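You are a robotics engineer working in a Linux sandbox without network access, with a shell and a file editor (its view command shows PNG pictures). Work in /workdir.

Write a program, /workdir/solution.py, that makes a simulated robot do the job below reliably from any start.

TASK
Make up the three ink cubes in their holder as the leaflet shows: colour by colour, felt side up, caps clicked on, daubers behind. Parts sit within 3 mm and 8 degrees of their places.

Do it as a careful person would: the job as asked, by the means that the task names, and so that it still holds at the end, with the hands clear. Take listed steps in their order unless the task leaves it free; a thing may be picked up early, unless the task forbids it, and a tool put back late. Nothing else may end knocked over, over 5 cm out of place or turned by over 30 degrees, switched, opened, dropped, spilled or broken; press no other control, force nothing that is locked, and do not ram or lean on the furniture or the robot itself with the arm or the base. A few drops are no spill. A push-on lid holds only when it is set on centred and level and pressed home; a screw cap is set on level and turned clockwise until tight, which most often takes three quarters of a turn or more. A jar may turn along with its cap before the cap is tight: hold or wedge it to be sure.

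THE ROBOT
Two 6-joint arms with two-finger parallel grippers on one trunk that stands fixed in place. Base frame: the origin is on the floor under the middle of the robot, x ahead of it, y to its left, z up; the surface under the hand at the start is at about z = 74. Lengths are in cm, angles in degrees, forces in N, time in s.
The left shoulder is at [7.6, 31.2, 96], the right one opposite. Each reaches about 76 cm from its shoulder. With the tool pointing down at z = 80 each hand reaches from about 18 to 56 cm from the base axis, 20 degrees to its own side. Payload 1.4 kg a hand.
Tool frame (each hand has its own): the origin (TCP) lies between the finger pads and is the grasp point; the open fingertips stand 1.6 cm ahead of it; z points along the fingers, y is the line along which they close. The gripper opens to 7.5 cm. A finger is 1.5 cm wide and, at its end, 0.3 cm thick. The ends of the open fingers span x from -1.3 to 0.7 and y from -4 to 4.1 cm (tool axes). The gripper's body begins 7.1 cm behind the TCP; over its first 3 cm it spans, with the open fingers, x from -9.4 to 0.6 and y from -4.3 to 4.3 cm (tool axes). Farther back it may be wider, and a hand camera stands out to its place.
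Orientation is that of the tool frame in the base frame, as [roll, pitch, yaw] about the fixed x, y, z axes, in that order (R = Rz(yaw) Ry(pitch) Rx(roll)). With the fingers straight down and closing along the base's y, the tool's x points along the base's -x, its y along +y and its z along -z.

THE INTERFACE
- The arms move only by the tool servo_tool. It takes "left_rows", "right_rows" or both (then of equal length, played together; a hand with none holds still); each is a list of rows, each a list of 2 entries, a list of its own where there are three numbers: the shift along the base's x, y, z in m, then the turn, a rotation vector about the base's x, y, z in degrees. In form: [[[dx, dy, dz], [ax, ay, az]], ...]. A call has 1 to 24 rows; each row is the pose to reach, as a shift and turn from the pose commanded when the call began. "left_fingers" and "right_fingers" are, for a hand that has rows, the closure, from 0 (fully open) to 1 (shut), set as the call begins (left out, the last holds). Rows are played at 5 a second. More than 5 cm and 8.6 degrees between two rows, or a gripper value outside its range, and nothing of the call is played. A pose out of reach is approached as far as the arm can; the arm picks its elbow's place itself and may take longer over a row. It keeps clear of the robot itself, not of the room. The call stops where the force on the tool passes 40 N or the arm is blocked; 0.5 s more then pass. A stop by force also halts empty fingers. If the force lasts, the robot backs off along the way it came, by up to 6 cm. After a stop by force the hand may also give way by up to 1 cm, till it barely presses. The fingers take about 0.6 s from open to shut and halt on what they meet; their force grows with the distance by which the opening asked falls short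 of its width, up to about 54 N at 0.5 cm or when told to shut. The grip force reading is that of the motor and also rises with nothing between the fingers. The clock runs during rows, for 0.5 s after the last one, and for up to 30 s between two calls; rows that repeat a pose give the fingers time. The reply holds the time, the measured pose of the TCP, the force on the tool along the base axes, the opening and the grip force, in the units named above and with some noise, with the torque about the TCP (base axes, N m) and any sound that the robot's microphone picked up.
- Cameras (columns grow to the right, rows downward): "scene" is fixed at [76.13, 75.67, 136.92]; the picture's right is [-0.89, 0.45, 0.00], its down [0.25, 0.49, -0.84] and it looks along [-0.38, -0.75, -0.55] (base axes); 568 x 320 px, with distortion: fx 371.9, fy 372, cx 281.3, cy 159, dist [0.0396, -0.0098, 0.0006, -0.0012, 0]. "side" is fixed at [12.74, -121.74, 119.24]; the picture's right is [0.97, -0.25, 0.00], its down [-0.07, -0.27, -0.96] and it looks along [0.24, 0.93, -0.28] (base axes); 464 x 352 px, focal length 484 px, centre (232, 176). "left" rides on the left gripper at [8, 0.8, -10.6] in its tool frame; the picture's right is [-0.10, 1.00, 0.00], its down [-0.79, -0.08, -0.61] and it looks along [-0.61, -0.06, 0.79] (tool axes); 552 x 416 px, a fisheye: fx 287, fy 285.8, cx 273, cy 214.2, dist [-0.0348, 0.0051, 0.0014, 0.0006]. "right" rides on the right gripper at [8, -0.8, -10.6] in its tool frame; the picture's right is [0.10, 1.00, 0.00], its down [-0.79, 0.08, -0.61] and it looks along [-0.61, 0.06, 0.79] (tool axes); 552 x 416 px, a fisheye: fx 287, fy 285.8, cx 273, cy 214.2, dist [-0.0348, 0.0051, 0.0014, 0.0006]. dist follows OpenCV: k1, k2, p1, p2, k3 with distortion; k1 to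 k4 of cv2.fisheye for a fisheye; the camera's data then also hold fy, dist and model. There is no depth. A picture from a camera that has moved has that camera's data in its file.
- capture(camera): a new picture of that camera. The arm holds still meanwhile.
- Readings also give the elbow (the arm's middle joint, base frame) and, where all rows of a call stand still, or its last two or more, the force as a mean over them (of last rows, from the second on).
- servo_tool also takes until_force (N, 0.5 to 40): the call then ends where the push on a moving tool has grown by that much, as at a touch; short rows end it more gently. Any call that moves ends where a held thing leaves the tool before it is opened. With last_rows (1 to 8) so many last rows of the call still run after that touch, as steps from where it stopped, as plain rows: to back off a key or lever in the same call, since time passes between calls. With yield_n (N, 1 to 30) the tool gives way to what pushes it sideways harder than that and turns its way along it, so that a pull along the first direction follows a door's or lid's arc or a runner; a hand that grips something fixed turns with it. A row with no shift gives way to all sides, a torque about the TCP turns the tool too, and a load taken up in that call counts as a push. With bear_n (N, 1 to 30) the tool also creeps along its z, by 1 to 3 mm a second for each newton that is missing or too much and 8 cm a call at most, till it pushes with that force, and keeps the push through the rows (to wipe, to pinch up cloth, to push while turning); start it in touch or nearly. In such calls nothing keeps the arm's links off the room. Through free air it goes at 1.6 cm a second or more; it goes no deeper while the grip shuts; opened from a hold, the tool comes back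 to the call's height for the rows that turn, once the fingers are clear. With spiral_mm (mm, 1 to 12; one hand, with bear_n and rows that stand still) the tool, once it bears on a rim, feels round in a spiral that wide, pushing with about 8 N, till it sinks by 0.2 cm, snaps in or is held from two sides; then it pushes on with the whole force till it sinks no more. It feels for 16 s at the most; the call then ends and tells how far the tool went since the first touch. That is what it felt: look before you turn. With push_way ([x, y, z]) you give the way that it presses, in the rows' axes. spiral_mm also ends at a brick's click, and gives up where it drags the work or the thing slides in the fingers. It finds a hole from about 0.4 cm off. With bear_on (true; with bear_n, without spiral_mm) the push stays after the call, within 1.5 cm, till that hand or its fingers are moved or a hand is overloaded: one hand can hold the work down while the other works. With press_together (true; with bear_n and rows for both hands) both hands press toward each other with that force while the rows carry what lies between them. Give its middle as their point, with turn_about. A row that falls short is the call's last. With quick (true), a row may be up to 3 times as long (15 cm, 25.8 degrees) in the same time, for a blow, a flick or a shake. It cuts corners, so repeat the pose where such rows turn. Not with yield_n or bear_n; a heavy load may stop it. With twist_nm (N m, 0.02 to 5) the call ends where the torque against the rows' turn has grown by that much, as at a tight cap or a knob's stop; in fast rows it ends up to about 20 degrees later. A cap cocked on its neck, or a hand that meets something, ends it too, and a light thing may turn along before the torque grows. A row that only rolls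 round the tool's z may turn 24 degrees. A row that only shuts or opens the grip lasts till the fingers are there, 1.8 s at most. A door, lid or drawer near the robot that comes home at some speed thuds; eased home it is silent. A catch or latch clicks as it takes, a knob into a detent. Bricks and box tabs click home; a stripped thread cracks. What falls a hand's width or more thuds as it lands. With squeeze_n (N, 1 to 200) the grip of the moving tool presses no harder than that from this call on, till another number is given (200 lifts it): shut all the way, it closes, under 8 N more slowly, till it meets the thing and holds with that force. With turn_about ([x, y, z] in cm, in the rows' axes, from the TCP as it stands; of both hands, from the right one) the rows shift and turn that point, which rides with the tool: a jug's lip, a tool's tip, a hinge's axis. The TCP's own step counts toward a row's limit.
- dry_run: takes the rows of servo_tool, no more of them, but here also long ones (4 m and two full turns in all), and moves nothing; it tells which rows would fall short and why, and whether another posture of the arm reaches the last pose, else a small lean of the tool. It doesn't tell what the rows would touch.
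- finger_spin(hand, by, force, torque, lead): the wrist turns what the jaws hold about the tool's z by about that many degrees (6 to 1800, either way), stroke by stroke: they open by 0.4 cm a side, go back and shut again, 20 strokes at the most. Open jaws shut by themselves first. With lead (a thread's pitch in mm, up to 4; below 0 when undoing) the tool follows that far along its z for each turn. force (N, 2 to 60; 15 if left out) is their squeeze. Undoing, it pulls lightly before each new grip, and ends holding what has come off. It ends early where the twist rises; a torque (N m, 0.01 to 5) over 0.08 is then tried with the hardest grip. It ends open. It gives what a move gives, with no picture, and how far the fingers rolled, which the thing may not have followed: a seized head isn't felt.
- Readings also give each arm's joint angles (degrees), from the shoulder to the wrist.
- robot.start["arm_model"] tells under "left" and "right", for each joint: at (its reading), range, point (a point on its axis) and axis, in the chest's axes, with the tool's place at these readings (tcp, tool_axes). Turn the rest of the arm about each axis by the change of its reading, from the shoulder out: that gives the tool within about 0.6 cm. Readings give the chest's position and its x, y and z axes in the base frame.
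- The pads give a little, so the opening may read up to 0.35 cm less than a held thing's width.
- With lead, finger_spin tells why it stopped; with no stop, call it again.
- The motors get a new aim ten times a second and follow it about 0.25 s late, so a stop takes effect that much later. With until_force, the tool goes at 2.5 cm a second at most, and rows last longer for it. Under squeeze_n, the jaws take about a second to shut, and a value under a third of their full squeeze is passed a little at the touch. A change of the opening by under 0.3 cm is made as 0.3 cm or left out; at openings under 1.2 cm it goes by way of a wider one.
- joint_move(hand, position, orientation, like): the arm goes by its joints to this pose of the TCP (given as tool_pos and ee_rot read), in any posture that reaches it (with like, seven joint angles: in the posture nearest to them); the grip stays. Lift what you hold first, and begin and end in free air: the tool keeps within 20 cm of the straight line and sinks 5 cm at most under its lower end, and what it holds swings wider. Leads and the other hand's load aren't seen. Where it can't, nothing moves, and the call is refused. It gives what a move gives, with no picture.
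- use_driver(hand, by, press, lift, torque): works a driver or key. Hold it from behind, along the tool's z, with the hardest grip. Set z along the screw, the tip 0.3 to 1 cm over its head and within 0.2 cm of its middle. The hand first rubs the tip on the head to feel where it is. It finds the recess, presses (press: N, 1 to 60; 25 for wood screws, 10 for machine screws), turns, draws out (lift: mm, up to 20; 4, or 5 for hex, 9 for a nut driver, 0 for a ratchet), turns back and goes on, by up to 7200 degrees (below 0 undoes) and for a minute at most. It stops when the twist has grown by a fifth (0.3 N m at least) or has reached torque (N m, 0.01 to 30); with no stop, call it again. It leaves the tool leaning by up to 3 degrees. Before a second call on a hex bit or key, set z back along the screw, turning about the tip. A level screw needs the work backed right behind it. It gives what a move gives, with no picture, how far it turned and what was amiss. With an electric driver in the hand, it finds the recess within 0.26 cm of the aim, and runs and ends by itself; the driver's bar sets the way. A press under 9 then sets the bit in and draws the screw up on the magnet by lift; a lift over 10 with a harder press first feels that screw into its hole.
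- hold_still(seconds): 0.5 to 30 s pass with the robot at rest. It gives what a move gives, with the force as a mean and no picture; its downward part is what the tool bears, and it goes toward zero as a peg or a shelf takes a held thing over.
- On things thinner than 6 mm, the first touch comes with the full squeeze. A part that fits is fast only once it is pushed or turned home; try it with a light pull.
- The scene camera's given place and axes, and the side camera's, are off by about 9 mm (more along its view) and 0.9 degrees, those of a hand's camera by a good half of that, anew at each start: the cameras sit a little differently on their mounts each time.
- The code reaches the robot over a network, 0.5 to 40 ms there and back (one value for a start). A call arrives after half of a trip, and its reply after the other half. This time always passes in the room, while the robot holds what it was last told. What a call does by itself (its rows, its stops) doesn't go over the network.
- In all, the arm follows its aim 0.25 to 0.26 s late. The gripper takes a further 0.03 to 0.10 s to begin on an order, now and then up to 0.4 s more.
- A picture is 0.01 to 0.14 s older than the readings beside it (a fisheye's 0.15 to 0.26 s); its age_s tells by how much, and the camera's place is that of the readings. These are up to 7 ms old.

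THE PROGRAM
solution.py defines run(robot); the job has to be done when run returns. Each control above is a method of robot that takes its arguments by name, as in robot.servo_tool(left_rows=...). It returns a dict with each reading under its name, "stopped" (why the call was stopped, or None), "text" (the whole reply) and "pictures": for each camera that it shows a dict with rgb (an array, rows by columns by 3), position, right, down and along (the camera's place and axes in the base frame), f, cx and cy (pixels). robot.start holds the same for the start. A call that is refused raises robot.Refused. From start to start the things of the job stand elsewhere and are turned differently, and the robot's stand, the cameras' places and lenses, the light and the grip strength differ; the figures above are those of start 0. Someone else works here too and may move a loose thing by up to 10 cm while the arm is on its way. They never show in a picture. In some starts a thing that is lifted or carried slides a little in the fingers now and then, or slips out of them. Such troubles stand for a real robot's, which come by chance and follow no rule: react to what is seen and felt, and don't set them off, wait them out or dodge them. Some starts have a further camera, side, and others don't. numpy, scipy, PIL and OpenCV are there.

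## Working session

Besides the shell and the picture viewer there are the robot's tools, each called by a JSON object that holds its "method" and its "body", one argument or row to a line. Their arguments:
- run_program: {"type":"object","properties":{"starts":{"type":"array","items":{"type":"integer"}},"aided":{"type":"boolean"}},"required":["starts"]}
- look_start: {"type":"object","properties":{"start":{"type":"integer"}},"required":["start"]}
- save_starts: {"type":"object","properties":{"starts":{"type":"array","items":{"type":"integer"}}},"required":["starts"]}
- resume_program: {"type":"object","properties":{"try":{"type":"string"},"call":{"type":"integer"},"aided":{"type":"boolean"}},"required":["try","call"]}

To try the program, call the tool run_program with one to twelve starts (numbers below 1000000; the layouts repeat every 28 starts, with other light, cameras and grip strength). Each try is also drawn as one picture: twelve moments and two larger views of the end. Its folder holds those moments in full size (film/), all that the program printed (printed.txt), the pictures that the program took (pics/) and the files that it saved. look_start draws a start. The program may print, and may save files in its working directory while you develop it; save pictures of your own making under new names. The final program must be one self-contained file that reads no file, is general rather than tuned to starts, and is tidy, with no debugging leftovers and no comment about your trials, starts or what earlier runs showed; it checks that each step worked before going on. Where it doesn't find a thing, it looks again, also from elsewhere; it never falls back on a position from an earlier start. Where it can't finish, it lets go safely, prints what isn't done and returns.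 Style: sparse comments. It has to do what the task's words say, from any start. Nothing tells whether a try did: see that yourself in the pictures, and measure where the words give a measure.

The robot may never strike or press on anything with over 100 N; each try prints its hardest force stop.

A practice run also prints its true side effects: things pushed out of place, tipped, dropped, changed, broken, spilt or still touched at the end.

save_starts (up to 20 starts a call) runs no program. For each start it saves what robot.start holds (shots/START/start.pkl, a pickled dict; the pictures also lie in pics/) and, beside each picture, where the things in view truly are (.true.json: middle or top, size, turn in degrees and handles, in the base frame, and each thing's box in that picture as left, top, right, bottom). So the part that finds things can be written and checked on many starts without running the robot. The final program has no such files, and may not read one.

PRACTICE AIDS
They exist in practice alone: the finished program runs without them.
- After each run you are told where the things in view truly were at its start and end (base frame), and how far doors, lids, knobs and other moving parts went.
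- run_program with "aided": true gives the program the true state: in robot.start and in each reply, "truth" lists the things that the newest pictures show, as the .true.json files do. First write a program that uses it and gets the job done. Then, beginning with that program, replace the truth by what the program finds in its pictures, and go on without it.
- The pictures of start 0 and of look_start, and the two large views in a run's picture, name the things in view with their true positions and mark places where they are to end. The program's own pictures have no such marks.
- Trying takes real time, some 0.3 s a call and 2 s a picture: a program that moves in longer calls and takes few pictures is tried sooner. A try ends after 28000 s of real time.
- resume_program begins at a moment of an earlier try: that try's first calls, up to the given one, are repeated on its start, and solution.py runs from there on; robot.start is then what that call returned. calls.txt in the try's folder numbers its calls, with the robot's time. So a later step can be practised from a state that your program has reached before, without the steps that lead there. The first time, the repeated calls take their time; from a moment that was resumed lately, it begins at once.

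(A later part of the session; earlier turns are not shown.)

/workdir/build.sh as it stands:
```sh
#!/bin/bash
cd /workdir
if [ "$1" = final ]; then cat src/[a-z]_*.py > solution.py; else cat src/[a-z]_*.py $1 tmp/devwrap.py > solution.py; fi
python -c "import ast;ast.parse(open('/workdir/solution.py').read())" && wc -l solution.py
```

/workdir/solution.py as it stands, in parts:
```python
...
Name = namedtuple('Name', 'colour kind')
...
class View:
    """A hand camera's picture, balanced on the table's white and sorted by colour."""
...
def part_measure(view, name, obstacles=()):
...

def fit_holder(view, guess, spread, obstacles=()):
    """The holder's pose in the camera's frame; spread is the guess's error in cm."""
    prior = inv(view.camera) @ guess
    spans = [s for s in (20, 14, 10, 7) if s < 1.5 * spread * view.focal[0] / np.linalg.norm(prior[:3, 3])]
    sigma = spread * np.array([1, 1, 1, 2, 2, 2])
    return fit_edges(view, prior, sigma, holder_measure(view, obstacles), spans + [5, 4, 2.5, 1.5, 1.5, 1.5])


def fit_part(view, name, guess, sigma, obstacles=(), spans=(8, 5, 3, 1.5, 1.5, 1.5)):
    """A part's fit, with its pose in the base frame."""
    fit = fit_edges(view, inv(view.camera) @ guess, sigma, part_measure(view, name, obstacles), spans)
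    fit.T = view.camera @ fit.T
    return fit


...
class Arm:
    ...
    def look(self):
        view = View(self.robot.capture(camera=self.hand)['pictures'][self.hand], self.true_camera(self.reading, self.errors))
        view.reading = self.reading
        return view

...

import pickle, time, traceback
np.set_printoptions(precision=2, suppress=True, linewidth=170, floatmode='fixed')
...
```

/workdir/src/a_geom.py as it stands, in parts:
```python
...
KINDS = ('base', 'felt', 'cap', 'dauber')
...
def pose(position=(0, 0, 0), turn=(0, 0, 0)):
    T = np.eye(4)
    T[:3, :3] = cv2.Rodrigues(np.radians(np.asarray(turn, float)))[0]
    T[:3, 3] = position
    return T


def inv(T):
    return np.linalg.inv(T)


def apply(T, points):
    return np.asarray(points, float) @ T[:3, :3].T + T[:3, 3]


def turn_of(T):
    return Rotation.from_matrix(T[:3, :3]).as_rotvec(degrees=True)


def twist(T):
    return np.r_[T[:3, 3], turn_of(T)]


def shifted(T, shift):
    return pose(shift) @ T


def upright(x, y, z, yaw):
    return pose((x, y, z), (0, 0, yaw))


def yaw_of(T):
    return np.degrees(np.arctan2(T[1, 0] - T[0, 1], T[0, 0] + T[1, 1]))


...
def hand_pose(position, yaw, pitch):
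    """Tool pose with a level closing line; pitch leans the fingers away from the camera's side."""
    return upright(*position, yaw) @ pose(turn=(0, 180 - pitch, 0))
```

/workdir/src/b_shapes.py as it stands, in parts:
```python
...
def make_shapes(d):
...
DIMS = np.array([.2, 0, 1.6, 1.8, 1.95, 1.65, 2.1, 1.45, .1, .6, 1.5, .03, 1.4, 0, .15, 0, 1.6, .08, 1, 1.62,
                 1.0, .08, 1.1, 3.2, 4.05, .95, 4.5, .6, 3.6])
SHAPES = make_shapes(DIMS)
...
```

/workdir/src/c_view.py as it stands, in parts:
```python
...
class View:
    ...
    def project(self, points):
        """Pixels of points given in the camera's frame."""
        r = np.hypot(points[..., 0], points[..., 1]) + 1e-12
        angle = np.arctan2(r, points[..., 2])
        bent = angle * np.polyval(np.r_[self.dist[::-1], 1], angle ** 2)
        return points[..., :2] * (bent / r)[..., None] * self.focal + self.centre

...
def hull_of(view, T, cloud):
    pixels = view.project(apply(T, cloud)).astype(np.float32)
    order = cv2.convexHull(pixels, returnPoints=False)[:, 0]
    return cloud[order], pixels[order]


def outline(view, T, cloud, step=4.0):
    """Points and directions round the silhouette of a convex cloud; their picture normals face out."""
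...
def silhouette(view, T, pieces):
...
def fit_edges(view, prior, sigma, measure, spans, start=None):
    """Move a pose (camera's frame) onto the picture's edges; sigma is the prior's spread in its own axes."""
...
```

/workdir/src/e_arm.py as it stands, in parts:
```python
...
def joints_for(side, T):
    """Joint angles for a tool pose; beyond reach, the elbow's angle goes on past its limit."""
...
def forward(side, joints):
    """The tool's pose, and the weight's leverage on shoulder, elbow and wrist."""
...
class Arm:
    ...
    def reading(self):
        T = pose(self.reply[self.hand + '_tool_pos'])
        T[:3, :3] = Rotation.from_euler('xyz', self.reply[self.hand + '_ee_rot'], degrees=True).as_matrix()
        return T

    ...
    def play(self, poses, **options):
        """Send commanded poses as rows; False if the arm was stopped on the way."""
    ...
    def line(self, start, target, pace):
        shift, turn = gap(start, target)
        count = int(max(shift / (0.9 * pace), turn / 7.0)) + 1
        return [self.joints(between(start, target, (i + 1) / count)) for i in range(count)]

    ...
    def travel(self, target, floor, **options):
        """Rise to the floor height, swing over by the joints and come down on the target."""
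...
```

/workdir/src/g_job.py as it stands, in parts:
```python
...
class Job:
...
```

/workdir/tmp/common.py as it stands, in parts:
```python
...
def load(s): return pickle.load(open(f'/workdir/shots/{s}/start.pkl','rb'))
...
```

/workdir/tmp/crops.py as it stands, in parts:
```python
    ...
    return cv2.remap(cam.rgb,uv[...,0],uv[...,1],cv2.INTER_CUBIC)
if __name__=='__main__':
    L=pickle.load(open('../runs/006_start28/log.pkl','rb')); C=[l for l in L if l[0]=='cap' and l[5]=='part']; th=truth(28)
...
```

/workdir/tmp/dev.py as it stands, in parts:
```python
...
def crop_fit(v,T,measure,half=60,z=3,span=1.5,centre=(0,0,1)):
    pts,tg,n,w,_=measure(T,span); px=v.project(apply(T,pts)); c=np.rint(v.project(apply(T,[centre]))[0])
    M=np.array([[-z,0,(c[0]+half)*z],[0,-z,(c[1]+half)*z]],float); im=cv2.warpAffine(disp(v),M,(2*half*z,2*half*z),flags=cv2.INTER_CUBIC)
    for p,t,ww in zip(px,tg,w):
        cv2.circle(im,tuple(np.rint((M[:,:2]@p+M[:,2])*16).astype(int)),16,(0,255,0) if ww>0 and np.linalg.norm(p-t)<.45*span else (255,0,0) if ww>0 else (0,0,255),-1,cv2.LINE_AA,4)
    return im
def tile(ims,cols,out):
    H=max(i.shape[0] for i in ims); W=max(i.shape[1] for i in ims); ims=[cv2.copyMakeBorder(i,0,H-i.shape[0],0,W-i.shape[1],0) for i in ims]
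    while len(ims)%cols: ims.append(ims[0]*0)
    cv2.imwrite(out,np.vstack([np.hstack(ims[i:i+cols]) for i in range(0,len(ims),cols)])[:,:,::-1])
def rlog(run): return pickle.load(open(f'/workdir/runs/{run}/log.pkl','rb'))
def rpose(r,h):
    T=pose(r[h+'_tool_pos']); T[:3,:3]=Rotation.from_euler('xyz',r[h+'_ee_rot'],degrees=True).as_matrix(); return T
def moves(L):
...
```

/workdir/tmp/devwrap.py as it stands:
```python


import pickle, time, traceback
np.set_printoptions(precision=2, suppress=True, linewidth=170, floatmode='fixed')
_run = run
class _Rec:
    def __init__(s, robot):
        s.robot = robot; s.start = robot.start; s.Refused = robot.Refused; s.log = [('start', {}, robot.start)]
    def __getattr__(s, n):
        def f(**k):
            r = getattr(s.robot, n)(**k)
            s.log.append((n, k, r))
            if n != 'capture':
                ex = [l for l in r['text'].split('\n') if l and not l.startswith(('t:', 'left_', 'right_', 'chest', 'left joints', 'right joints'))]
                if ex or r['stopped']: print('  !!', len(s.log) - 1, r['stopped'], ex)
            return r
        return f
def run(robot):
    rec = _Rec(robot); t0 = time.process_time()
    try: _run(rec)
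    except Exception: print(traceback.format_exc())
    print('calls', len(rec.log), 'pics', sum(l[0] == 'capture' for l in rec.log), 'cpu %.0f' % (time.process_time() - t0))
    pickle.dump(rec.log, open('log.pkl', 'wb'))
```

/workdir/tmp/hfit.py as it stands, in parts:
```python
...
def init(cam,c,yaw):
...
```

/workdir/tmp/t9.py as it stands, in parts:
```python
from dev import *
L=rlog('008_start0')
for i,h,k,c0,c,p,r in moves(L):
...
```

```bash
cd /workdir/tmp && cat > t10.py <<'E'
from dev import *
L=pickle.load(open('../runs/007_start0/log.pkl','rb'))
def jac(s,q):
    T=forward(s,q)[0]; J=[]
    for e in np.eye(6):
        P=forward(s,q+e*.01)[0]; J.append(np.r_[(P[:3,3]-T[:3,3])/100,np.radians(turn_of(P@inv(T)))]/np.radians(.01))
    return np.array(J)
M=[l for l in L if l[0]=='move' and l[1]=='left']
for m in M[14:]:
    r=m[3]; C=pose(m[2][0]); C[:3,:3]=m[2][1]; q=joints_for(1,rpose(r,'left')); d=joints_for(1,C)-q
    F=np.array(r.get('left_mean force',r['left_contact_force'])); tau=jac(1,q)@np.r_[F,r['left_moment']]
    print('%.1f'%m[2][0][2],rpose(r,'left')[:3,3],r['left_ee_rot'][1],'d',d,'F',F,'tau',tau)
E
python t10.py
cat > exp4.py <<'E'


def run(robot):
    job = Job(robot); arm = job.arms[0]; rng = np.random.default_rng(1)
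    T0 = hand_pose((47, 5, 86), 0, 25)
    arm.travel(T0, 88)
    def show(tag, T):
        print(tag, '%.1f' % arm.reply['t'], 'err', arm.reading[:3, 3] - T[:3, 3], 'dq', joints_for(1, arm.reading) - joints_for(1, T))
    for i in range(5): arm.play([T0]); show('wait', T0)
    T = T0
    for step in ((0, 0, -2), (.3, 0, 0), (0, .3, 0), (0, 0, .3), (-.1, -.1, 0), (0, 0, 1.7)):
        T = shifted(T, step); arm.play([T]); show(str(step), T)
        for i in range(3): arm.play([T]); show('   wait', T)
    for step in ((0, 0, -2), (.3, 0, 0), (0, .3, 0), (0, 0, .3), (-.1, -.1, 0), (0, 0, 1.7)):
        T = shifted(T, step); arm.play([T] * 8); show('8 ' + str(step), T)
        arm.reply = robot.hold_still(seconds=3); show('   still', T)
E
cd .. && ./build.sh tmp/exp4.py
```

```text
77.0 [36.1  -3.14 77.23] 25.1 d [ 0.    0.13  0.36 -0.26  0.06  0.08] F [-0.22  0.51  0.6 ] tau [-0.07 -0.15  0.06  0.11 -0.02 -0.02]
76.5 [36.1  -3.1  76.77] 25.2 d [ 0.01  0.28  0.17 -0.15 -0.01  0.11] F [-0.15  0.19  0.49] tau [-0.03 -0.19 -0.06  0.01  0.01  0.02]
76.0 [36.04 -3.13 76.27] 25.2 d [-0.08  0.31  0.12 -0.16 -0.04  0.02] F [ 0.35 -0.35  0.43] tau [-0.01 -0.28 -0.29 -0.13 -0.01  0.02]
75.5 [36.01 -3.13 76.09] 25.2 d [-0.09  0.82  0.05 -0.52  0.03  0.04] F [-1.16  1.26  3.87] tau [ 0.02 -1.31 -0.28  0.25  0.09 -0.07]
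75.0 [36.01 -3.13 76.06] 25.3 d [-0.14  1.43  0.2  -1.31 -0.13 -0.02] F [-1.66  1.47  5.22] tau [ 0.1  -1.77 -0.4   0.33  0.02 -0.05]
74.5 [36.05 -3.13 76.01] 25.3 d [-0.12  1.96  0.47 -2.15 -0.16  0.07] F [-2.97  2.7   8.04] tau [ 0.22 -2.64 -0.41  0.62  0.04 -0.15]
74.0 [36.04 -3.14 75.98] 25.3 d [-0.14  2.61  0.56 -2.9  -0.17  0.06] F [-3.38  2.82 10.36] tau [ 0.26 -3.53 -0.81  0.64  0.07 -0.11]
73.0 [36.07 -3.08 75.93] 25.5 d [-0.17  4.    0.58 -4.24 -0.38  0.5 ] F [-4.61  3.64 14.7 ] tau [ 0.4  -5.07 -1.29  0.82  0.1  -0.12]
72.0 [36.09 -3.07 75.86] 25.5 d [-0.18  5.3   0.75 -5.77 -0.43  0.75] F [-6.37  4.82 19.27] tau [ 0.65 -6.61 -1.6   1.12  0.12 -0.2 ]
74.0 [36.11 -3.1  75.99] 25.7 d [-0.27  2.54  0.67 -2.88 -0.67  0.68] F [-2.25  1.81 10.96] tau [ 0.19 -4.09 -1.55  0.25  0.17 -0.07]
76.0 [36.11 -3.05 76.15] 25.7 d [-0.21  0.13  0.04  0.15 -0.68  0.45] F [ 0.36 -0.82  0.71] tau [ 0.22 -0.47 -0.5  -0.23 -0.06 -0.05]
78.0 [35.85 -2.72 77.45] 25.1 d [-0.17 -0.54 -0.47  0.44 -0.63  0.2 ] F [ 0.09 -0.35 -0.49] tau [ 0.1   0.19  0.04 -0.02 -0.04 -0.02]
86.0 [36.   -2.89 85.69] 25.1 d [-0.11 -0.45 -0.    0.02 -0.5   0.21] F [ 0.06 -0.08 -0.24] tau [ 0.01  0.12  0.06  0.01  0.   -0.02]
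84.0 [39.95 38.05 84.07] 0.3 d [ 0.13  0.4  -0.42  0.31  0.06 -0.07] F [-1.41  0.05  0.03] tau [-0.16  0.12  0.43  0.29  0.04  0.03]
78.0 [40.1  38.07 78.27] 0.4 d [ 0.13  0.46  0.   -0.07  0.08 -0.07] F [0.15 0.19 0.07] tau [-0.06 -0.04 -0.07 -0.03 -0.    0.  ]
77.0 [40.04 38.09 77.24] 0.2 d [ 0.16  0.37  0.04 -0.22  0.04 -0.04] F [-0.13  0.21  0.1 ] tau [-0.11 -0.03  0.01  0.01  0.04  0.02]
76.5 [40.   38.08 76.72] 0.3 d [ 0.15  0.5  -0.24  0.03  0.06  0.05] F [-0.07  0.22  0.74] tau [-0.04 -0.22 -0.09  0.05  0.06 -0.05]
76.0 [39.99 38.03 76.18] 0.2 d [ 0.07  0.41 -0.2  -0.01  0.04 -0.03] F [-0.07 -0.15  0.3 ] tau [ 0.06 -0.06  0.01  0.06 -0.02 -0.  ]
75.5 [40.   38.01 75.75] 0.3 d [ 0.05  0.58 -0.3   0.01  0.06 -0.05] F [0.11 0.06 0.72] tau [ 0.02 -0.22 -0.12  0.04  0.06 -0.03]
75.0 [39.97 38.03 75.54] 0.2 d [ 0.08  0.95 -0.17 -0.58  0.04 -0.02] F [-0.92 -0.06  3.82] tau [-0.05 -1.12 -0.27  0.33  0.06  0.  ]
74.5 [39.97 38.08 75.5 ] 0.2 d [ 0.15  1.58 -0.03 -1.35  0.04  0.05] F [-1.18 -0.18  5.17] tau [-0.   -1.48 -0.34  0.48  0.04 -0.02]
74.0 [39.96 38.09 75.46] 0.2 d [ 0.18  2.26  0.03 -2.09  0.04 -0.02] F [-1.75 -0.43  8.52] tau [ 0.   -2.47 -0.61  0.76  0.1   0.02]
73.0 [39.99 38.08 75.39] 0.0 d [ 0.13  3.43  0.48 -3.92 -0.    0.03] F [-2.44 -0.76 13.2 ] tau [ 0.02 -3.92 -1.07  1.08  0.1   0.07]
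72.0 [39.96 38.11 75.31] 0.0 d [ 0.19  4.87  0.44 -5.31 -0.   -0.01] F [-3.17 -0.95 17.78] tau [ 0.08 -5.3  -1.49  1.43  0.15  0.03]
74.0 [40.   38.05 75.45] 0.0 d [ 0.08  2.04  0.38 -2.42 -0.   -0.02] F [-0.14 -0.19  7.03] tau [ 0.02 -2.33 -1.05  0.29  0.05  0.04]
76.0 [39.78 37.93 75.68] -0.6 d [-0.03 -0.55 -0.04 -0.03 -0.02 -0.13] F [ 0.6   0.16 -0.94] tau [ 0.01  0.2  -0.09 -0.18  0.02 -0.03]
78.0 [39.93 37.93 77.81] -0.2 d [-0.09 -0.26 -0.1   0.17 -0.04 -0.19] F [-0.26 -0.27 -0.3 ] tau [ 0.09  0.13  0.15  0.04 -0.03 -0.01]
86.0 [39.97 37.94 85.77] -0.3 d [-0.09 -0.37 -0.04  0.11 -0.06 -0.19] F [-0.71  0.05 -0.75] tau [-0.11  0.31  0.36  0.13  0.04  0.04]
86.0 [35.97 -2.82 86.08] 25.2 d [ 0.11  0.62 -0.86  0.54 -0.01  0.1 ] F [-1.31  1.34  0.02] tau [ 0.02  0.17  0.59  0.44  0.02 -0.06]
76.2 [35.99 -3.09 76.32] 25.2 d [-0.08  0.25 -0.19  0.23 -0.03 -0.16] F [ 0.15 -0.21  0.34] tau [ 0.   -0.18 -0.17 -0.06 -0.02  0.02]
76.2 [35.99 -3.14 76.07] 25.3 d [-0.13 -0.06 -0.35  0.82 -0.05 -0.16] F [-1.07  0.7   4.72] tau [ 0.12 -1.76 -0.67  0.11  0.03 -0.01]
76.2 [36.04 -3.09 75.95] 25.6 d [-0.27 -0.37 -0.12  0.76 -0.58  0.3 ] F [-4.05  3.35 12.43] tau [ 0.34 -4.22 -0.97  0.77  0.1  -0.15]
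76.2 [36.03 -3.1  75.8 ] 25.8 d [-0.47 -0.73  0.11  0.73 -0.99  0.7 ] F [-7.51  5.92 22.21] tau [ 0.68 -7.54 -1.69  1.38  0.2  -0.23]
76.2 [36.03 -3.1  75.8 ] 25.8 d [-0.49 -0.77  0.19  0.64 -1.03  0.75] F [-7.89  6.48 24.25] tau [ 0.63 -8.26 -1.9   1.49  0.25 -0.25]
79.2 [36.07 -3.09 76.01] 25.8 d [-0.44 -4.17 -1.18  5.43 -1.02  0.8 ] F [-2.58  1.27 10.16] tau [ 0.52 -3.78 -1.42  0.25  0.03 -0.11]
1073 solution.py
```

{"method": "run_program", "body": {
  "starts": [0],
  "aided": true
}}

```text
start 0: the program ran to its end; ended at 60 s after 42 calls; force stops 0; side effects: none; picture: runs/009_start0/film.png
truly, at the start (base frame, cm): orange cube base middle [42.3, -41.5, 75.0], turned 44.0 degrees; orange felt insert middle [57.5, -22.2, 74.7], turned 8.0 degrees; orange ink dauber middle [49.3, 17.0, 76.4], turned -2.0 degrees; purple cube base middle [35.8, 19.8, 75.0], turned -6.0 degrees; purple felt insert middle [45.5, 26.5, 74.7], turned 116.0 degrees; purple ink dauber middle [54.3, -27.4, 76.4], turned -81.0 degrees; teal cube base middle [53.1, 30.2, 75.0], turned 111.0 degrees; teal felt insert middle [39.7, 6.7, 74.7], turned -32.0 degrees; teal ink dauber middle [58.4, -9.1, 76.4], turned 4.0 degrees; orange cube cap middle [42.1, 14.6, 74.8], turned -79.0 degrees; purple cube cap middle [33.5, -18.5, 74.8], turned -119.0 degrees; teal cube cap middle [57.3, 17.1, 74.8], turned -111.0 degrees
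truly, at the end (base frame, cm): orange cube base middle [42.3, -41.5, 75.0], turned 44.0 degrees; orange felt insert middle [57.5, -22.2, 74.7], turned 8.0 degrees; orange ink dauber middle [49.3, 17.0, 76.4], turned -2.0 degrees; purple cube base middle [35.8, 19.8, 75.0], turned -6.0 degrees; purple felt insert middle [45.5, 26.5, 74.7], turned 116.0 degrees; purple ink dauber middle [54.3, -27.4, 76.4], turned -81.0 degrees; teal cube base middle [53.1, 30.2, 75.0], turned 111.0 degrees; teal felt insert middle [39.7, 6.7, 74.7], turned -32.0 degrees; teal ink dauber middle [58.4, -9.1, 76.4], turned 4.0 degrees; orange cube cap middle [42.1, 14.6, 74.8], turned -79.0 degrees; purple cube cap middle [33.5, -18.5, 74.8], turned -119.0 degrees; teal cube cap middle [57.3, 17.1, 74.8], turned -111.0 degrees; ink cube leaflet middle [78.3, 0.5, 87.3], turned -87.0 degrees
it 12.9 err [ 0.00 -0.04  0.15] dq [ 0.03 -0.18 -0.02  0.07 -0.02 -0.00]
   wait 13.7 err [ 0.00 -0.04  0.15] dq [ 0.03 -0.18 -0.02  0.07 -0.02 -0.00]
   wait 14.4 err [ 0.01 -0.04  0.15] dq [ 0.02 -0.16 -0.05  0.08 -0.03 -0.01]
(0, 0.3, 0) 15.1 err [ 0.09 -0.12  0.06] dq [ 0.09  0.21 -0.48  0.23  0.12  0.16]
   wait 15.9 err [ 0.08 -0.12  0.04] dq [ 0.10  0.21 -0.43  0.18  0.12  0.17]
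   wait 16.6 err [ 0.08 -0.12  0.04] dq [ 0.10  0.21 -0.43  0.18  0.12  0.17]
   wait 17.4 err [ 0.08 -0.12  0.04] dq [ 0.10  0.21 -0.43  0.18  0.12  0.17]
(0, 0, 0.3) 18.1 err [-0.03  0.03 -0.24] dq [ 0.04  0.37 -0.13  0.10  0.17  0.12]
   wait 18.8 err [-0.04  0.00 -0.24] dq [ 0.08  0.39 -0.16  0.12  0.19  0.15]
   wait 19.6 err [-0.04  0.00 -0.24] dq [ 0.08  0.39 -0.16  0.12  0.19  0.15]
   wait 20.3 err [-0.04  0.00 -0.24] dq [ 0.08  0.39 -0.16  0.12  0.19  0.15]
(-0.1, -0.1, 0) 21.1 err [ 0.01  0.05 -0.22] dq [-0.01  0.39 -0.21  0.12  0.12 -0.03]
   wait 21.8 err [ 0.01  0.05 -0.22] dq [-0.01  0.39 -0.21  0.12  0.12 -0.03]
   wait 22.5 err [ 0.01  0.04 -0.21] dq [-0.00  0.40 -0.24  0.15  0.12 -0.02]
   wait 23.3 err [ 0.01  0.04 -0.21] dq [-0.00  0.40 -0.24  0.15  0.12 -0.02]
(0, 0, 1.7) 24.0 err [-0.06  0.09 -0.43] dq [-0.03  0.41  0.25 -0.26  0.06 -0.03]
   wait 24.8 err [-0.08  0.07 -0.44] dq [ 0.00  0.39  0.30 -0.32  0.03 -0.09]
   wait 25.5 err [-0.08  0.07 -0.44] dq [ 0.00  0.39  0.30 -0.32  0.03 -0.09]
   wait 26.2 err [-0.07  0.07 -0.43] dq [-0.00  0.42  0.24 -0.25  0.07  0.00]
8 (0, 0, -2) 28.4 err [ 0.08 -0.03  0.47] dq [ 0.00 -0.54 -0.11  0.21  0.07 -0.01]
   still 31.9 err [ 0.07 -0.03  0.45] dq [ 0.01 -0.54 -0.06  0.16  0.07 -0.00]
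8 (0.3, 0, 0) 34.1 err [-0.13  0.02  0.03] dq [ 0.10 -0.22  0.30  0.02  0.16  0.21]
   still 37.6 err [-0.13  0.02  0.03] dq [ 0.12 -0.29  0.44 -0.14  0.22  0.21]
8 (0, 0.3, 0) 39.7 err [-0.03 -0.05 -0.02] dq [ 0.15  0.05 -0.03  0.03  0.28  0.15]
   still 43.3 err [-0.03 -0.04 -0.02] dq [ 0.12  0.11 -0.15  0.17  0.22  0.14]
8 (0, 0, 0.3) 45.4 err [-0.16 -0.01 -0.30] dq [ 0.17  0.22  0.28 -0.15  0.18  0.14]
   still 48.9 err [-0.15 -0.01 -0.29] dq [ 0.18  0.17  0.36 -0.25  0.28  0.23]
8 (-0.1, -0.1, 0) 51.1 err [-0.07  0.01 -0.29] dq [ 0.10  0.28  0.17 -0.21  0.21  0.06]
   still 54.6 err [-0.05  0.01 -0.28] dq [ 0.09  0.31  0.10 -0.17  0.21  0.05]
8 (0, 0, 1.7) 56.8 err [-0.08  0.03 -0.48] dq [ 0.09  0.64 -0.06  0.01  0.19  0.03]
   still 60.3 err [-0.07  0.02 -0.46] dq [ 0.09  0.66 -0.14  0.07  0.19  0.03]
calls 43 pics 0 cpu 0
```

```bash
cd /workdir && head -24 runs/009_start0/printed.txt
```

```text
wait 5.5 err [ 0.03 -0.06  0.39] dq [ 0.05 -0.32 -0.33  0.41 -0.00 -0.10]
wait 6.2 err [ 0.03 -0.06  0.38] dq [ 0.03 -0.24 -0.47  0.55 -0.06 -0.10]
wait 7.0 err [ 0.03 -0.06  0.38] dq [ 0.03 -0.24 -0.47  0.55 -0.06 -0.10]
wait 7.7 err [ 0.03 -0.06  0.38] dq [ 0.03 -0.24 -0.47  0.55 -0.06 -0.10]
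wait 8.5 err [ 0.02 -0.06  0.38] dq [ 0.03 -0.26 -0.43  0.54 -0.06 -0.10]
(0, 0, -2) 9.2 err [0.14 0.00 0.21] dq [-0.11 -0.03 -0.43  0.29 -0.07 -0.14]
   wait 9.9 err [ 0.11 -0.03  0.21] dq [-0.05 -0.04 -0.40  0.29 -0.05 -0.09]
   wait 10.7 err [ 0.11 -0.03  0.20] dq [-0.05 -0.04 -0.39  0.27 -0.05 -0.09]
   wait 11.4 err [ 0.11 -0.03  0.20] dq [-0.05 -0.04 -0.39  0.27 -0.05 -0.09]
(0.3, 0, 0) 12.2 err [ 0.00 -0.04  0.14] dq [ 0.03 -0.17 -0.01  0.05 -0.02 -0.00]
   wait 12.9 err [ 0.00 -0.04  0.15] dq [ 0.03 -0.18 -0.02  0.07 -0.02 -0.00]
   wait 13.7 err [ 0.00 -0.04  0.15] dq [ 0.03 -0.18 -0.02  0.07 -0.02 -0.00]
   wait 14.4 err [ 0.01 -0.04  0.15] dq [ 0.02 -0.16 -0.05  0.08 -0.03 -0.01]
(0, 0.3, 0) 15.1 err [ 0.09 -0.12  0.06] dq [ 0.09  0.21 -0.48  0.23  0.12  0.16]
   wait 15.9 err [ 0.08 -0.12  0.04] dq [ 0.10  0.21 -0.43  0.18  0.12  0.17]
   wait 16.6 err [ 0.08 -0.12  0.04] dq [ 0.10  0.21 -0.43  0.18  0.12  0.17]
   wait 17.4 err [ 0.08 -0.12  0.04] dq [ 0.10  0.21 -0.43  0.18  0.12  0.17]
(0, 0, 0.3) 18.1 err [-0.03  0.03 -0.24] dq [ 0.04  0.37 -0.13  0.10  0.17  0.12]
   wait 18.8 err [-0.04  0.00 -0.24] dq [ 0.08  0.39 -0.16  0.12  0.19  0.15]
   wait 19.6 err [-0.04  0.00 -0.24] dq [ 0.08  0.39 -0.16  0.12  0.19  0.15]
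   wait 20.3 err [-0.04  0.00 -0.24] dq [ 0.08  0.39 -0.16  0.12  0.19  0.15]
(-0.1, -0.1, 0) 21.1 err [ 0.01  0.05 -0.22] dq [-0.01  0.39 -0.21  0.12  0.12 -0.03]
   wait 21.8 err [ 0.01  0.05 -0.22] dq [-0.01  0.39 -0.21  0.12  0.12 -0.03]
   wait 22.5 err [ 0.01  0.04 -0.21] dq [-0.00  0.40 -0.24  0.15  0.12 -0.02]
```

```bash
cd /workdir/tmp && cat > exp5.py <<'E'


def run(robot):
    job = Job(robot); arm = job.arms[0]
    T0 = hand_pose((47, 5, 86), 0, 25)
    arm.travel(T0, 88)
    q0 = joints_for(1, T0)
    wave = np.r_[np.arange(1, 11), np.arange(9, -11, -1), np.arange(-9, 11), 0]
    for j, step in enumerate((.06, .12, .12, .15, .15, .2)):
        for k in wave: arm.play([forward(1, q0 + np.eye(6)[j] * step * k)[0]])
E
cd .. && ./build.sh tmp/exp5.py
cat > tmp/t11.py <<'E'
from dev import *
L=rlog(sys.argv[1]); M=list(moves(L))[1:]
C=np.array([joints_for(1,m[4]) for m in M]); Q=np.array([joints_for(1,rpose(m[6],'left')) for m in M]); R=np.array([np.array(m[6]['left_joint angles'])[[0,1,3,4,5,6]] for m in M])
q0=C[-1]; im=np.full((6*200,len(M)*5+20,3),255,np.uint8)
for j in range(6):
    for k in (-1,-.5,0,.5,1): cv2.line(im,(0,int(j*200+100-k*60)),(im.shape[1],int(j*200+100-k*60)),(220,220,220))
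    for A,c in ((C,(0,0,0)),(Q,(0,0,255)),(R,(255,0,0))):
        cv2.polylines(im,[np.c_[np.arange(len(A))*5+10,j*200+100-(A[:,j]-q0[j])*60].astype(np.int32)],False,c,1,cv2.LINE_AA)
cv2.imwrite('a.png',im)
E
```

```text
1067 solution.py
```

{"method": "run_program", "body": {
  "starts": [0],
  "aided": true
}}

```text
start 0: the program ran to its end; ended at 232 s after 307 calls; force stops 0; side effects: none; picture: runs/010_start0/film.png
truly, at the start (base frame, cm): orange cube base middle [42.3, -41.5, 75.0], turned 44.0 degrees; orange felt insert middle [57.5, -22.2, 74.7], turned 8.0 degrees; orange ink dauber middle [49.3, 17.0, 76.4], turned -2.0 degrees; purple cube base middle [35.8, 19.8, 75.0], turned -6.0 degrees; purple felt insert middle [45.5, 26.5, 74.7], turned 116.0 degrees; purple ink dauber middle [54.3, -27.4, 76.4], turned -81.0 degrees; teal cube base middle [53.1, 30.2, 75.0], turned 111.0 degrees; teal felt insert middle [39.7, 6.7, 74.7], turned -32.0 degrees; teal ink dauber middle [58.4, -9.1, 76.4], turned 4.0 degrees; orange cube cap middle [42.1, 14.6, 74.8], turned -79.0 degrees; purple cube cap middle [33.5, -18.5, 74.8], turned -119.0 degrees; teal cube cap middle [57.3, 17.1, 74.8], turned -111.0 degrees
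truly, at the end (base frame, cm): orange cube base middle [42.3, -41.5, 75.0], turned 44.0 degrees; orange felt insert middle [57.5, -22.2, 74.7], turned 8.0 degrees; orange ink dauber middle [49.3, 17.0, 76.4], turned -2.0 degrees; purple cube base middle [35.8, 19.8, 75.0], turned -6.0 degrees; purple felt insert middle [45.5, 26.5, 74.7], turned 116.0 degrees; purple ink dauber middle [54.3, -27.4, 76.4], turned -81.0 degrees; teal cube base middle [53.1, 30.2, 75.0], turned 111.0 degrees; teal felt insert middle [39.7, 6.7, 74.7], turned -32.0 degrees; teal ink dauber middle [58.4, -9.1, 76.4], turned 4.0 degrees; orange cube cap middle [42.1, 14.6, 74.8], turned -79.0 degrees; purple cube cap middle [33.5, -18.5, 74.8], turned -119.0 degrees; teal cube cap middle [57.3, 17.1, 74.8], turned -111.0 degrees; ink cube leaflet middle [78.3, 0.5, 87.3], turned -87.0 degrees
calls 308 pics 0 cpu 0
```

```bash
cd /workdir/tmp && python t11.py 010_start0
```

```text
(no output)
```

View /workdir/tmp/a.png

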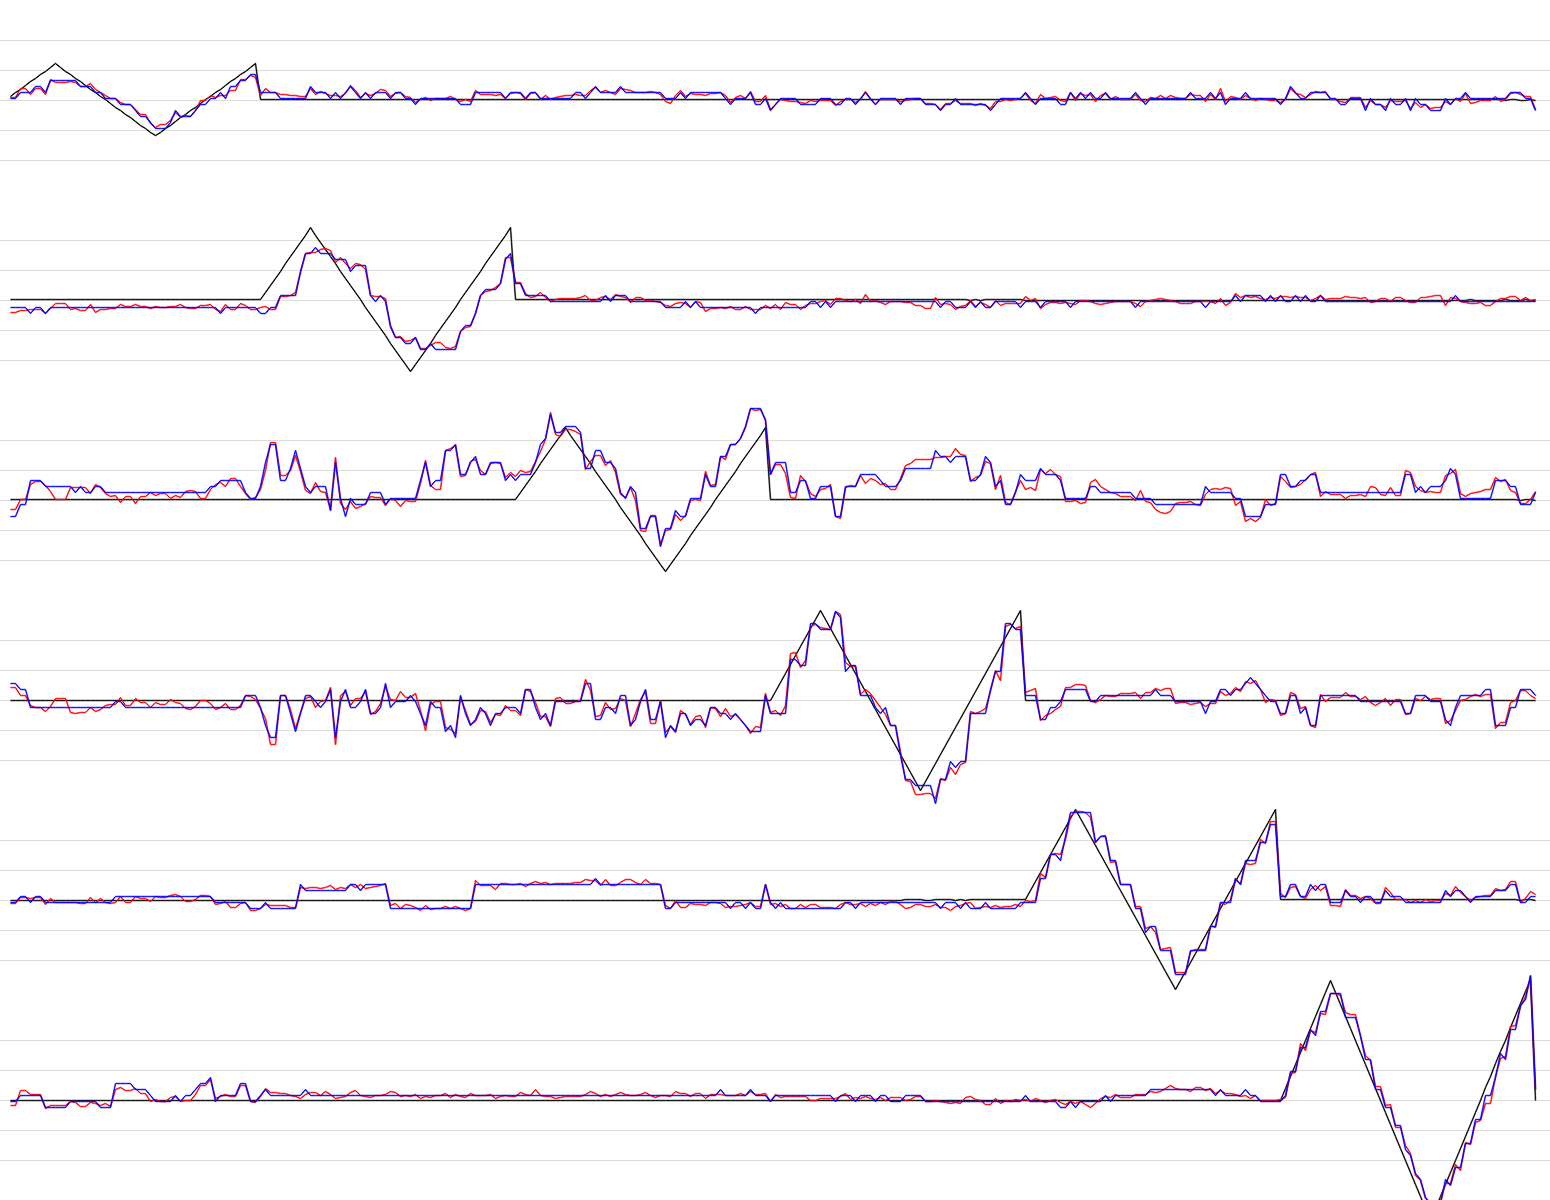

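```bash
cd /workdir/tmp && cat > replay.py <<'E'
# replay a logged run through the solution.py stored with it, collecting the fits it made
import sys,pickle,io,contextlib
def replay(run):
    src=open(f'/workdir/runs/{run}/solution.py').read(); src=src[:src.index('import pickle, time, traceback')]
    G={}; exec(compile(src,'old','exec'),G); L=pickle.load(open(f'/workdir/runs/{run}/log.pkl','rb'))
    class Fake:
        start=L[0][2]; i=0
        class Refused(Exception): pass
        def __getattr__(s,n):
            def f(**k):
                Fake.i+=1; assert L[Fake.i][0]==n,(Fake.i,n); return L[Fake.i][2]
            return f
    F=[]; look=G['Arm'].look
    def look2(self):
        v=look(self); v.index=Fake.i; v.tool=self.tool; v.hand=self.hand; v.width=self.width; return v
    G['Arm'].look=look2
    for fn in ('fit_part','fit_holder'):
        def wrap(fn=fn,f=G[fn]):
            def g(view,*a,**k):
                r=f(view,*a,**k)
                F.append(dict(fn=fn,by=sys._getframe(1).f_code.co_name,i=view.index,camera=view.camera.copy(),tool=view.tool,hand=view.hand,width=view.width,args=[tuple(x) if type(x).__name__=='Name' else x for x in a],kw=k,T=r.T.copy(),found=r.found,sought=r.sought)); return r
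            G[fn]=g
        wrap()
    jobs=[]; init=G['Job'].__init__
    def init2(s,r): jobs.append(s); init(s,r)
    G['Job'].__init__=init2
    with contextlib.redirect_stdout(io.StringIO()):
        try: G['run'](Fake())
        except Exception as e: print(repr(e),file=sys.stderr)
    pickle.dump(F,open(f'/workdir/runs/{run}/fits.pkl','wb')); return F,jobs[0]
if __name__=='__main__':
    for run in sys.argv[1:]:
        F,job=replay(run); print(run,len(F))
        for a in job.arms: print(a.errors.round(2).tolist())
E
python replay.py 008_start0
cat >> dev.py <<'E'
def fits(run): return pickle.load(open(f'/workdir/runs/{run}/fits.pkl','rb'))
def fview(L,f): return View(L[f['i']][2]['pictures'][f['hand']],f['camera'])
E
cat > t12.py <<'E'
from dev import *
L=rlog('008_start0'); F=[f for f in fits('008_start0') if f['by']=='feel']; ims=[]
seen={}
for f in F: seen.setdefault(f['args'][0],[]).append(f)
for n,G in seen.items():
    if n in (('purple','base'),('orange','cap'),('teal','cap'),('teal','dauber')): continue
    for f in (G[0],G[2]):
        v=fview(L,f); im=crop_fit(v,inv(v.camera)@f['T'],part_measure(v,Name(*n)),68,3); cv2.putText(im,str(f['i']),(5,20),0,.7,(255,255,0),2); ims.append(im)
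tile(ims,4,'a.png')
E
python t12.py
```

```text
008_start0 169
[-0.57, -1.57, 0.84, 0.7, 0.46, -1.23, 1.26, 0.21, 0.29, -0.76, 0.16, 0.81, -0.04, -0.26, -0.14]
[1.42, -0.82, 0.09, -0.58, 2.1, 1.07, 0.67, 0.12, 1.1, -0.83, -0.57, -0.05, 0.07, 0.08, 0.14]
```

View /workdir/tmp/a.png

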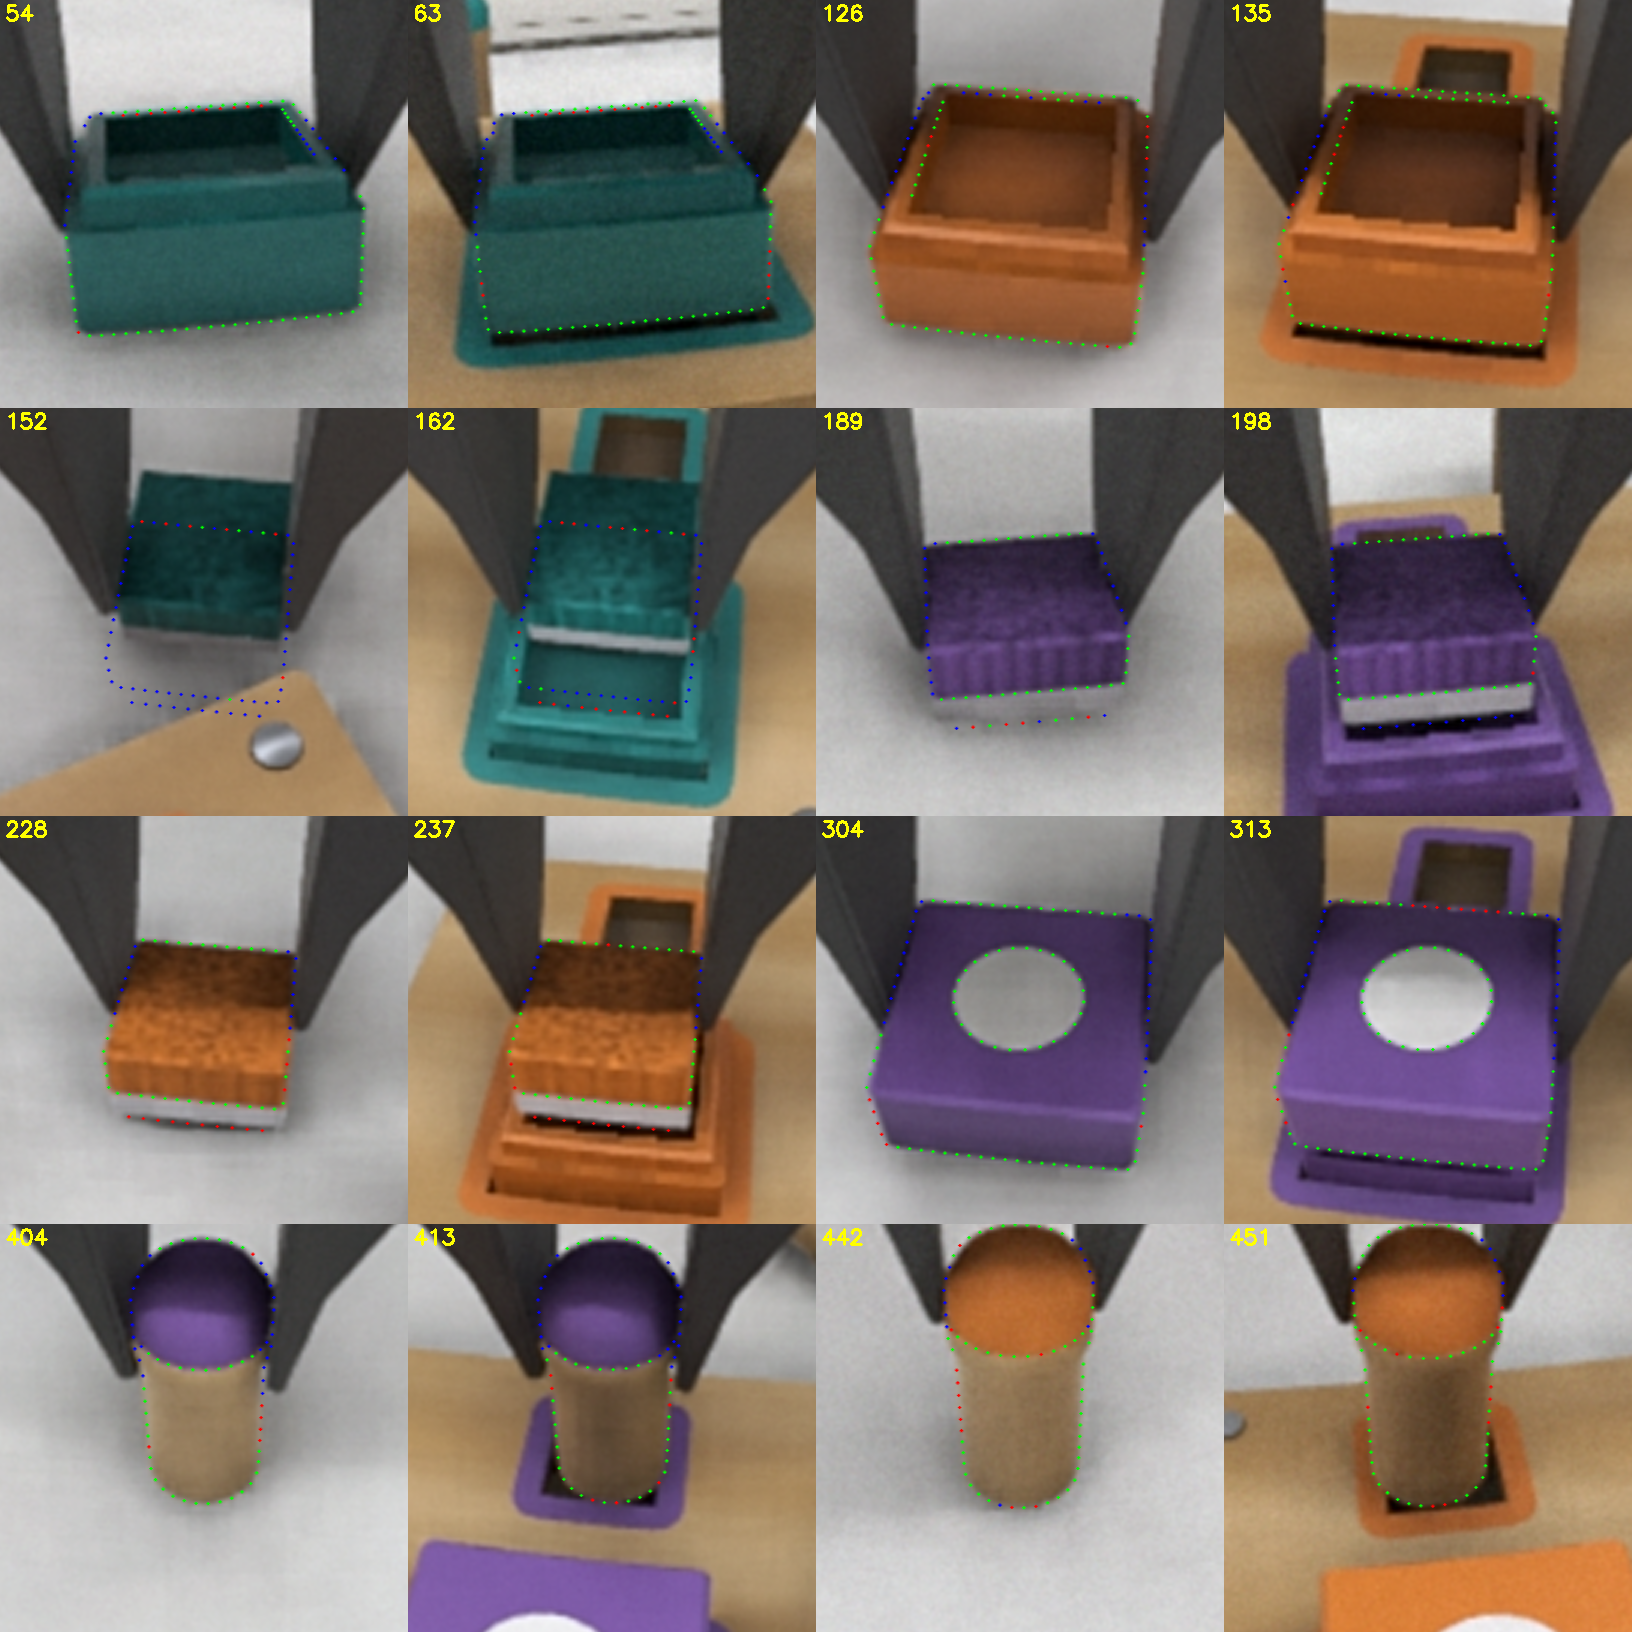

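```bash
cd /workdir/tmp && cat > dims.py <<'E'
from dev import *
import dev
from scipy.spatial import cKDTree
data=[]
for run in sys.argv[1:]:
    L=rlog(run); first=set()
    for f in fits(run):
        if f['fn']!='fit_part' or f['found']<.7*f['sought'] or f['found']<25: continue
        n=Name(*f['args'][0])
        if f['by']=='sight' or (f['by']=='feel' and n not in first):
            if f['by']=='feel': first.add(n)
            v=fview(L,f); data.append([v,n,inv(v.camera)@upright(*f['T'][:3,3],yaw_of(f['T'])),.25,f['args'][3] if len(f['args'])>3 else ()])
for d,k,c,T,T0,D,s in pickle.load(open('pf.pkl','rb')):
    v=View.__new__(View); v.__dict__=d; P=T0.copy(); P[:3,3]=T[:3,3]; data.append([v,Name(c,k),P,1.5,()])
own={'base':range(0,8),'felt':range(8,14),'cap':range(14,20),'dauber':range(20,29)}
fixed={1,9+100,13+100,15}
D=DIMS.copy(); ims=[]
def dense(v,T,sh):
    dev.outline.__defaults__=(4.0,); rows=[]
    for p in sh.pieces:
        h=hull_of(v,T,p)[0]; rows+=[a+(b-a)*t for a,b in zip(h,np.roll(h,-1,0)) for t in np.linspace(0,1,int(np.linalg.norm(b-a)/.03)+2)]
    return v.project(apply(T,rows))
for kind in KINDS:
    G=[d for d in data if d[1].kind==kind]; idx=[i for i in own[kind] if i not in fixed]; cur=[g[2] for g in G]
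    for it in range(7):
        SHAPES.update(make_shapes(D)); pert=[make_shapes(D+.02*np.eye(len(D))[i])[kind] for i in idx]; sh=SHAPES[kind]
        H=np.eye(len(idx))/.15**2; b=(DIMS-D)[idx]/.15**2; rs=[]; span=1.5
        for gi,(v,n,P,ts,obs) in enumerate(G):
            m=part_measure(v,n,obs); sig=np.array([1,1,1,ts,ts,3])
            f=fit_edges(v,P,sig,m,(4,2.5,1.5,1.5) if it<2 else (1.5,1.5),cur[gi]); T=cur[gi]=f.T
            pts,tg,nm,w,_=m(T,span); px=v.project(apply(T,pts)); r=((px-tg)*nm).sum(1); w=w/(1+(r/(.6 if it<3 else .35))**2)/.3**2
            Jp=np.array([((v.project(apply(T@pose(e[:3]*1e-3,e[3:]*1e-3),pts))-px)*nm).sum(1)*1e3 for e in np.eye(6)]).T
            ns=len(silhouette(v,T,sh.pieces)); seen=((inv(T)[:3,3]-sh.lines[:,:3])*sh.lines[:,6:]).sum(1)>0
            def disp_(s2):
                q=dense(v,T,s2); q=q[cKDTree(q).query(px[:ns])[1]]
                return ((np.vstack([q,v.project(apply(T,s2.lines[seen,:3])) if len(s2.lines)==len(seen) else px[ns:]])-px)*nm).sum(1)
            d0=disp_(sh); Jd=np.array([(disp_(s2)-d0)/.02 for s2 in pert]).T
            A=Jp.T@(Jp*w[:,None])+np.diag(1/sig**2); B=Jp.T@(Jd*w[:,None]); g=Jp.T@(w*r)+twist(inv(P)@T)/sig**2
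            H+=Jd.T@(Jd*w[:,None])-B.T@np.linalg.solve(A,B); b-=Jd.T@(w*r)-B.T@np.linalg.solve(A,g); rs+=list(r[w>0])
        D[idx]+=np.linalg.solve(H,b)
    print(kind,len(G),'med|r| %.3f'%np.median(np.abs(rs)),dict(zip(idx,D[idx].round(3).tolist())),np.sqrt(np.diag(inv(H))).round(3).tolist())
    print('   dz',np.round([(g[0].camera@T)[2,3]-74 for g,T in zip(G,cur) if g[3]<1],2))
    for gi in (1,4,7,len(G)-1): ims.append(crop_fit(G[gi][0],cur[gi],part_measure(G[gi][0],G[gi][1],G[gi][4]),62,3))
tile(ims,4,'a.png'); print(D.round(2).tolist())
E
time python dims.py 008_start0
```

```text
base 16 med|r| 0.111 {0: 0.238, 2: 1.527, 3: 1.712, 4: 1.97, 5: 1.499, 6: 2.03, 7: 1.442} [0.007, 0.007, 0.006, 0.005, 0.038, 0.005, 0.003]
   dz [0.16 0.21 0.18 0.12 0.3  0.2  0.11 0.15 0.3 ]
felt 17 med|r| 0.102 {8: 0.118, 9: 0.685, 10: 1.608, 11: 0.096, 12: 1.4, 13: 0.104} [0.008, 0.027, 0.02, 0.017, 0.15, 0.028]
   dz [-0.1  -0.05  0.01 -0.18 -0.07  0.19]
cap 16 med|r| 0.091 {14: 0.226, 16: 1.676, 17: 0.112, 18: 0.991, 19: 1.673} [0.007, 0.007, 0.008, 0.001, 0.004]
   dz [-0.04 -0.03  0.09 -0.06 -0.05 -0.01 -0.09  0.03  0.15]
dauber 14 med|r| 0.098 {20: 0.993, 21: 0.095, 22: 1.105, 23: 3.188, 24: 4.182, 25: 0.848, 26: 4.599, 27: 0.554, 28: 3.608} [0.004, 0.02, 0.005, 0.017, 0.011, 0.008, 0.011, 0.031, 0.01]
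   dz [-0.04 -0.    0.36 -0.07 -0.05 -0.02 -0.01 -0.01  0.05]
[0.24, 0.0, 1.53, 1.71, 1.97, 1.5, 2.03, 1.44, 0.12, 0.69, 1.61, 0.1, 1.4, 0.1, 0.23, 0.0, 1.68, 0.11, 0.99, 1.67, 0.99, 0.1, 1.1, 3.19, 4.18, 0.85, 4.6, 0.55, 3.61]
real	0m10.760s
user	0m10.721s
sys	0m0.304s
```

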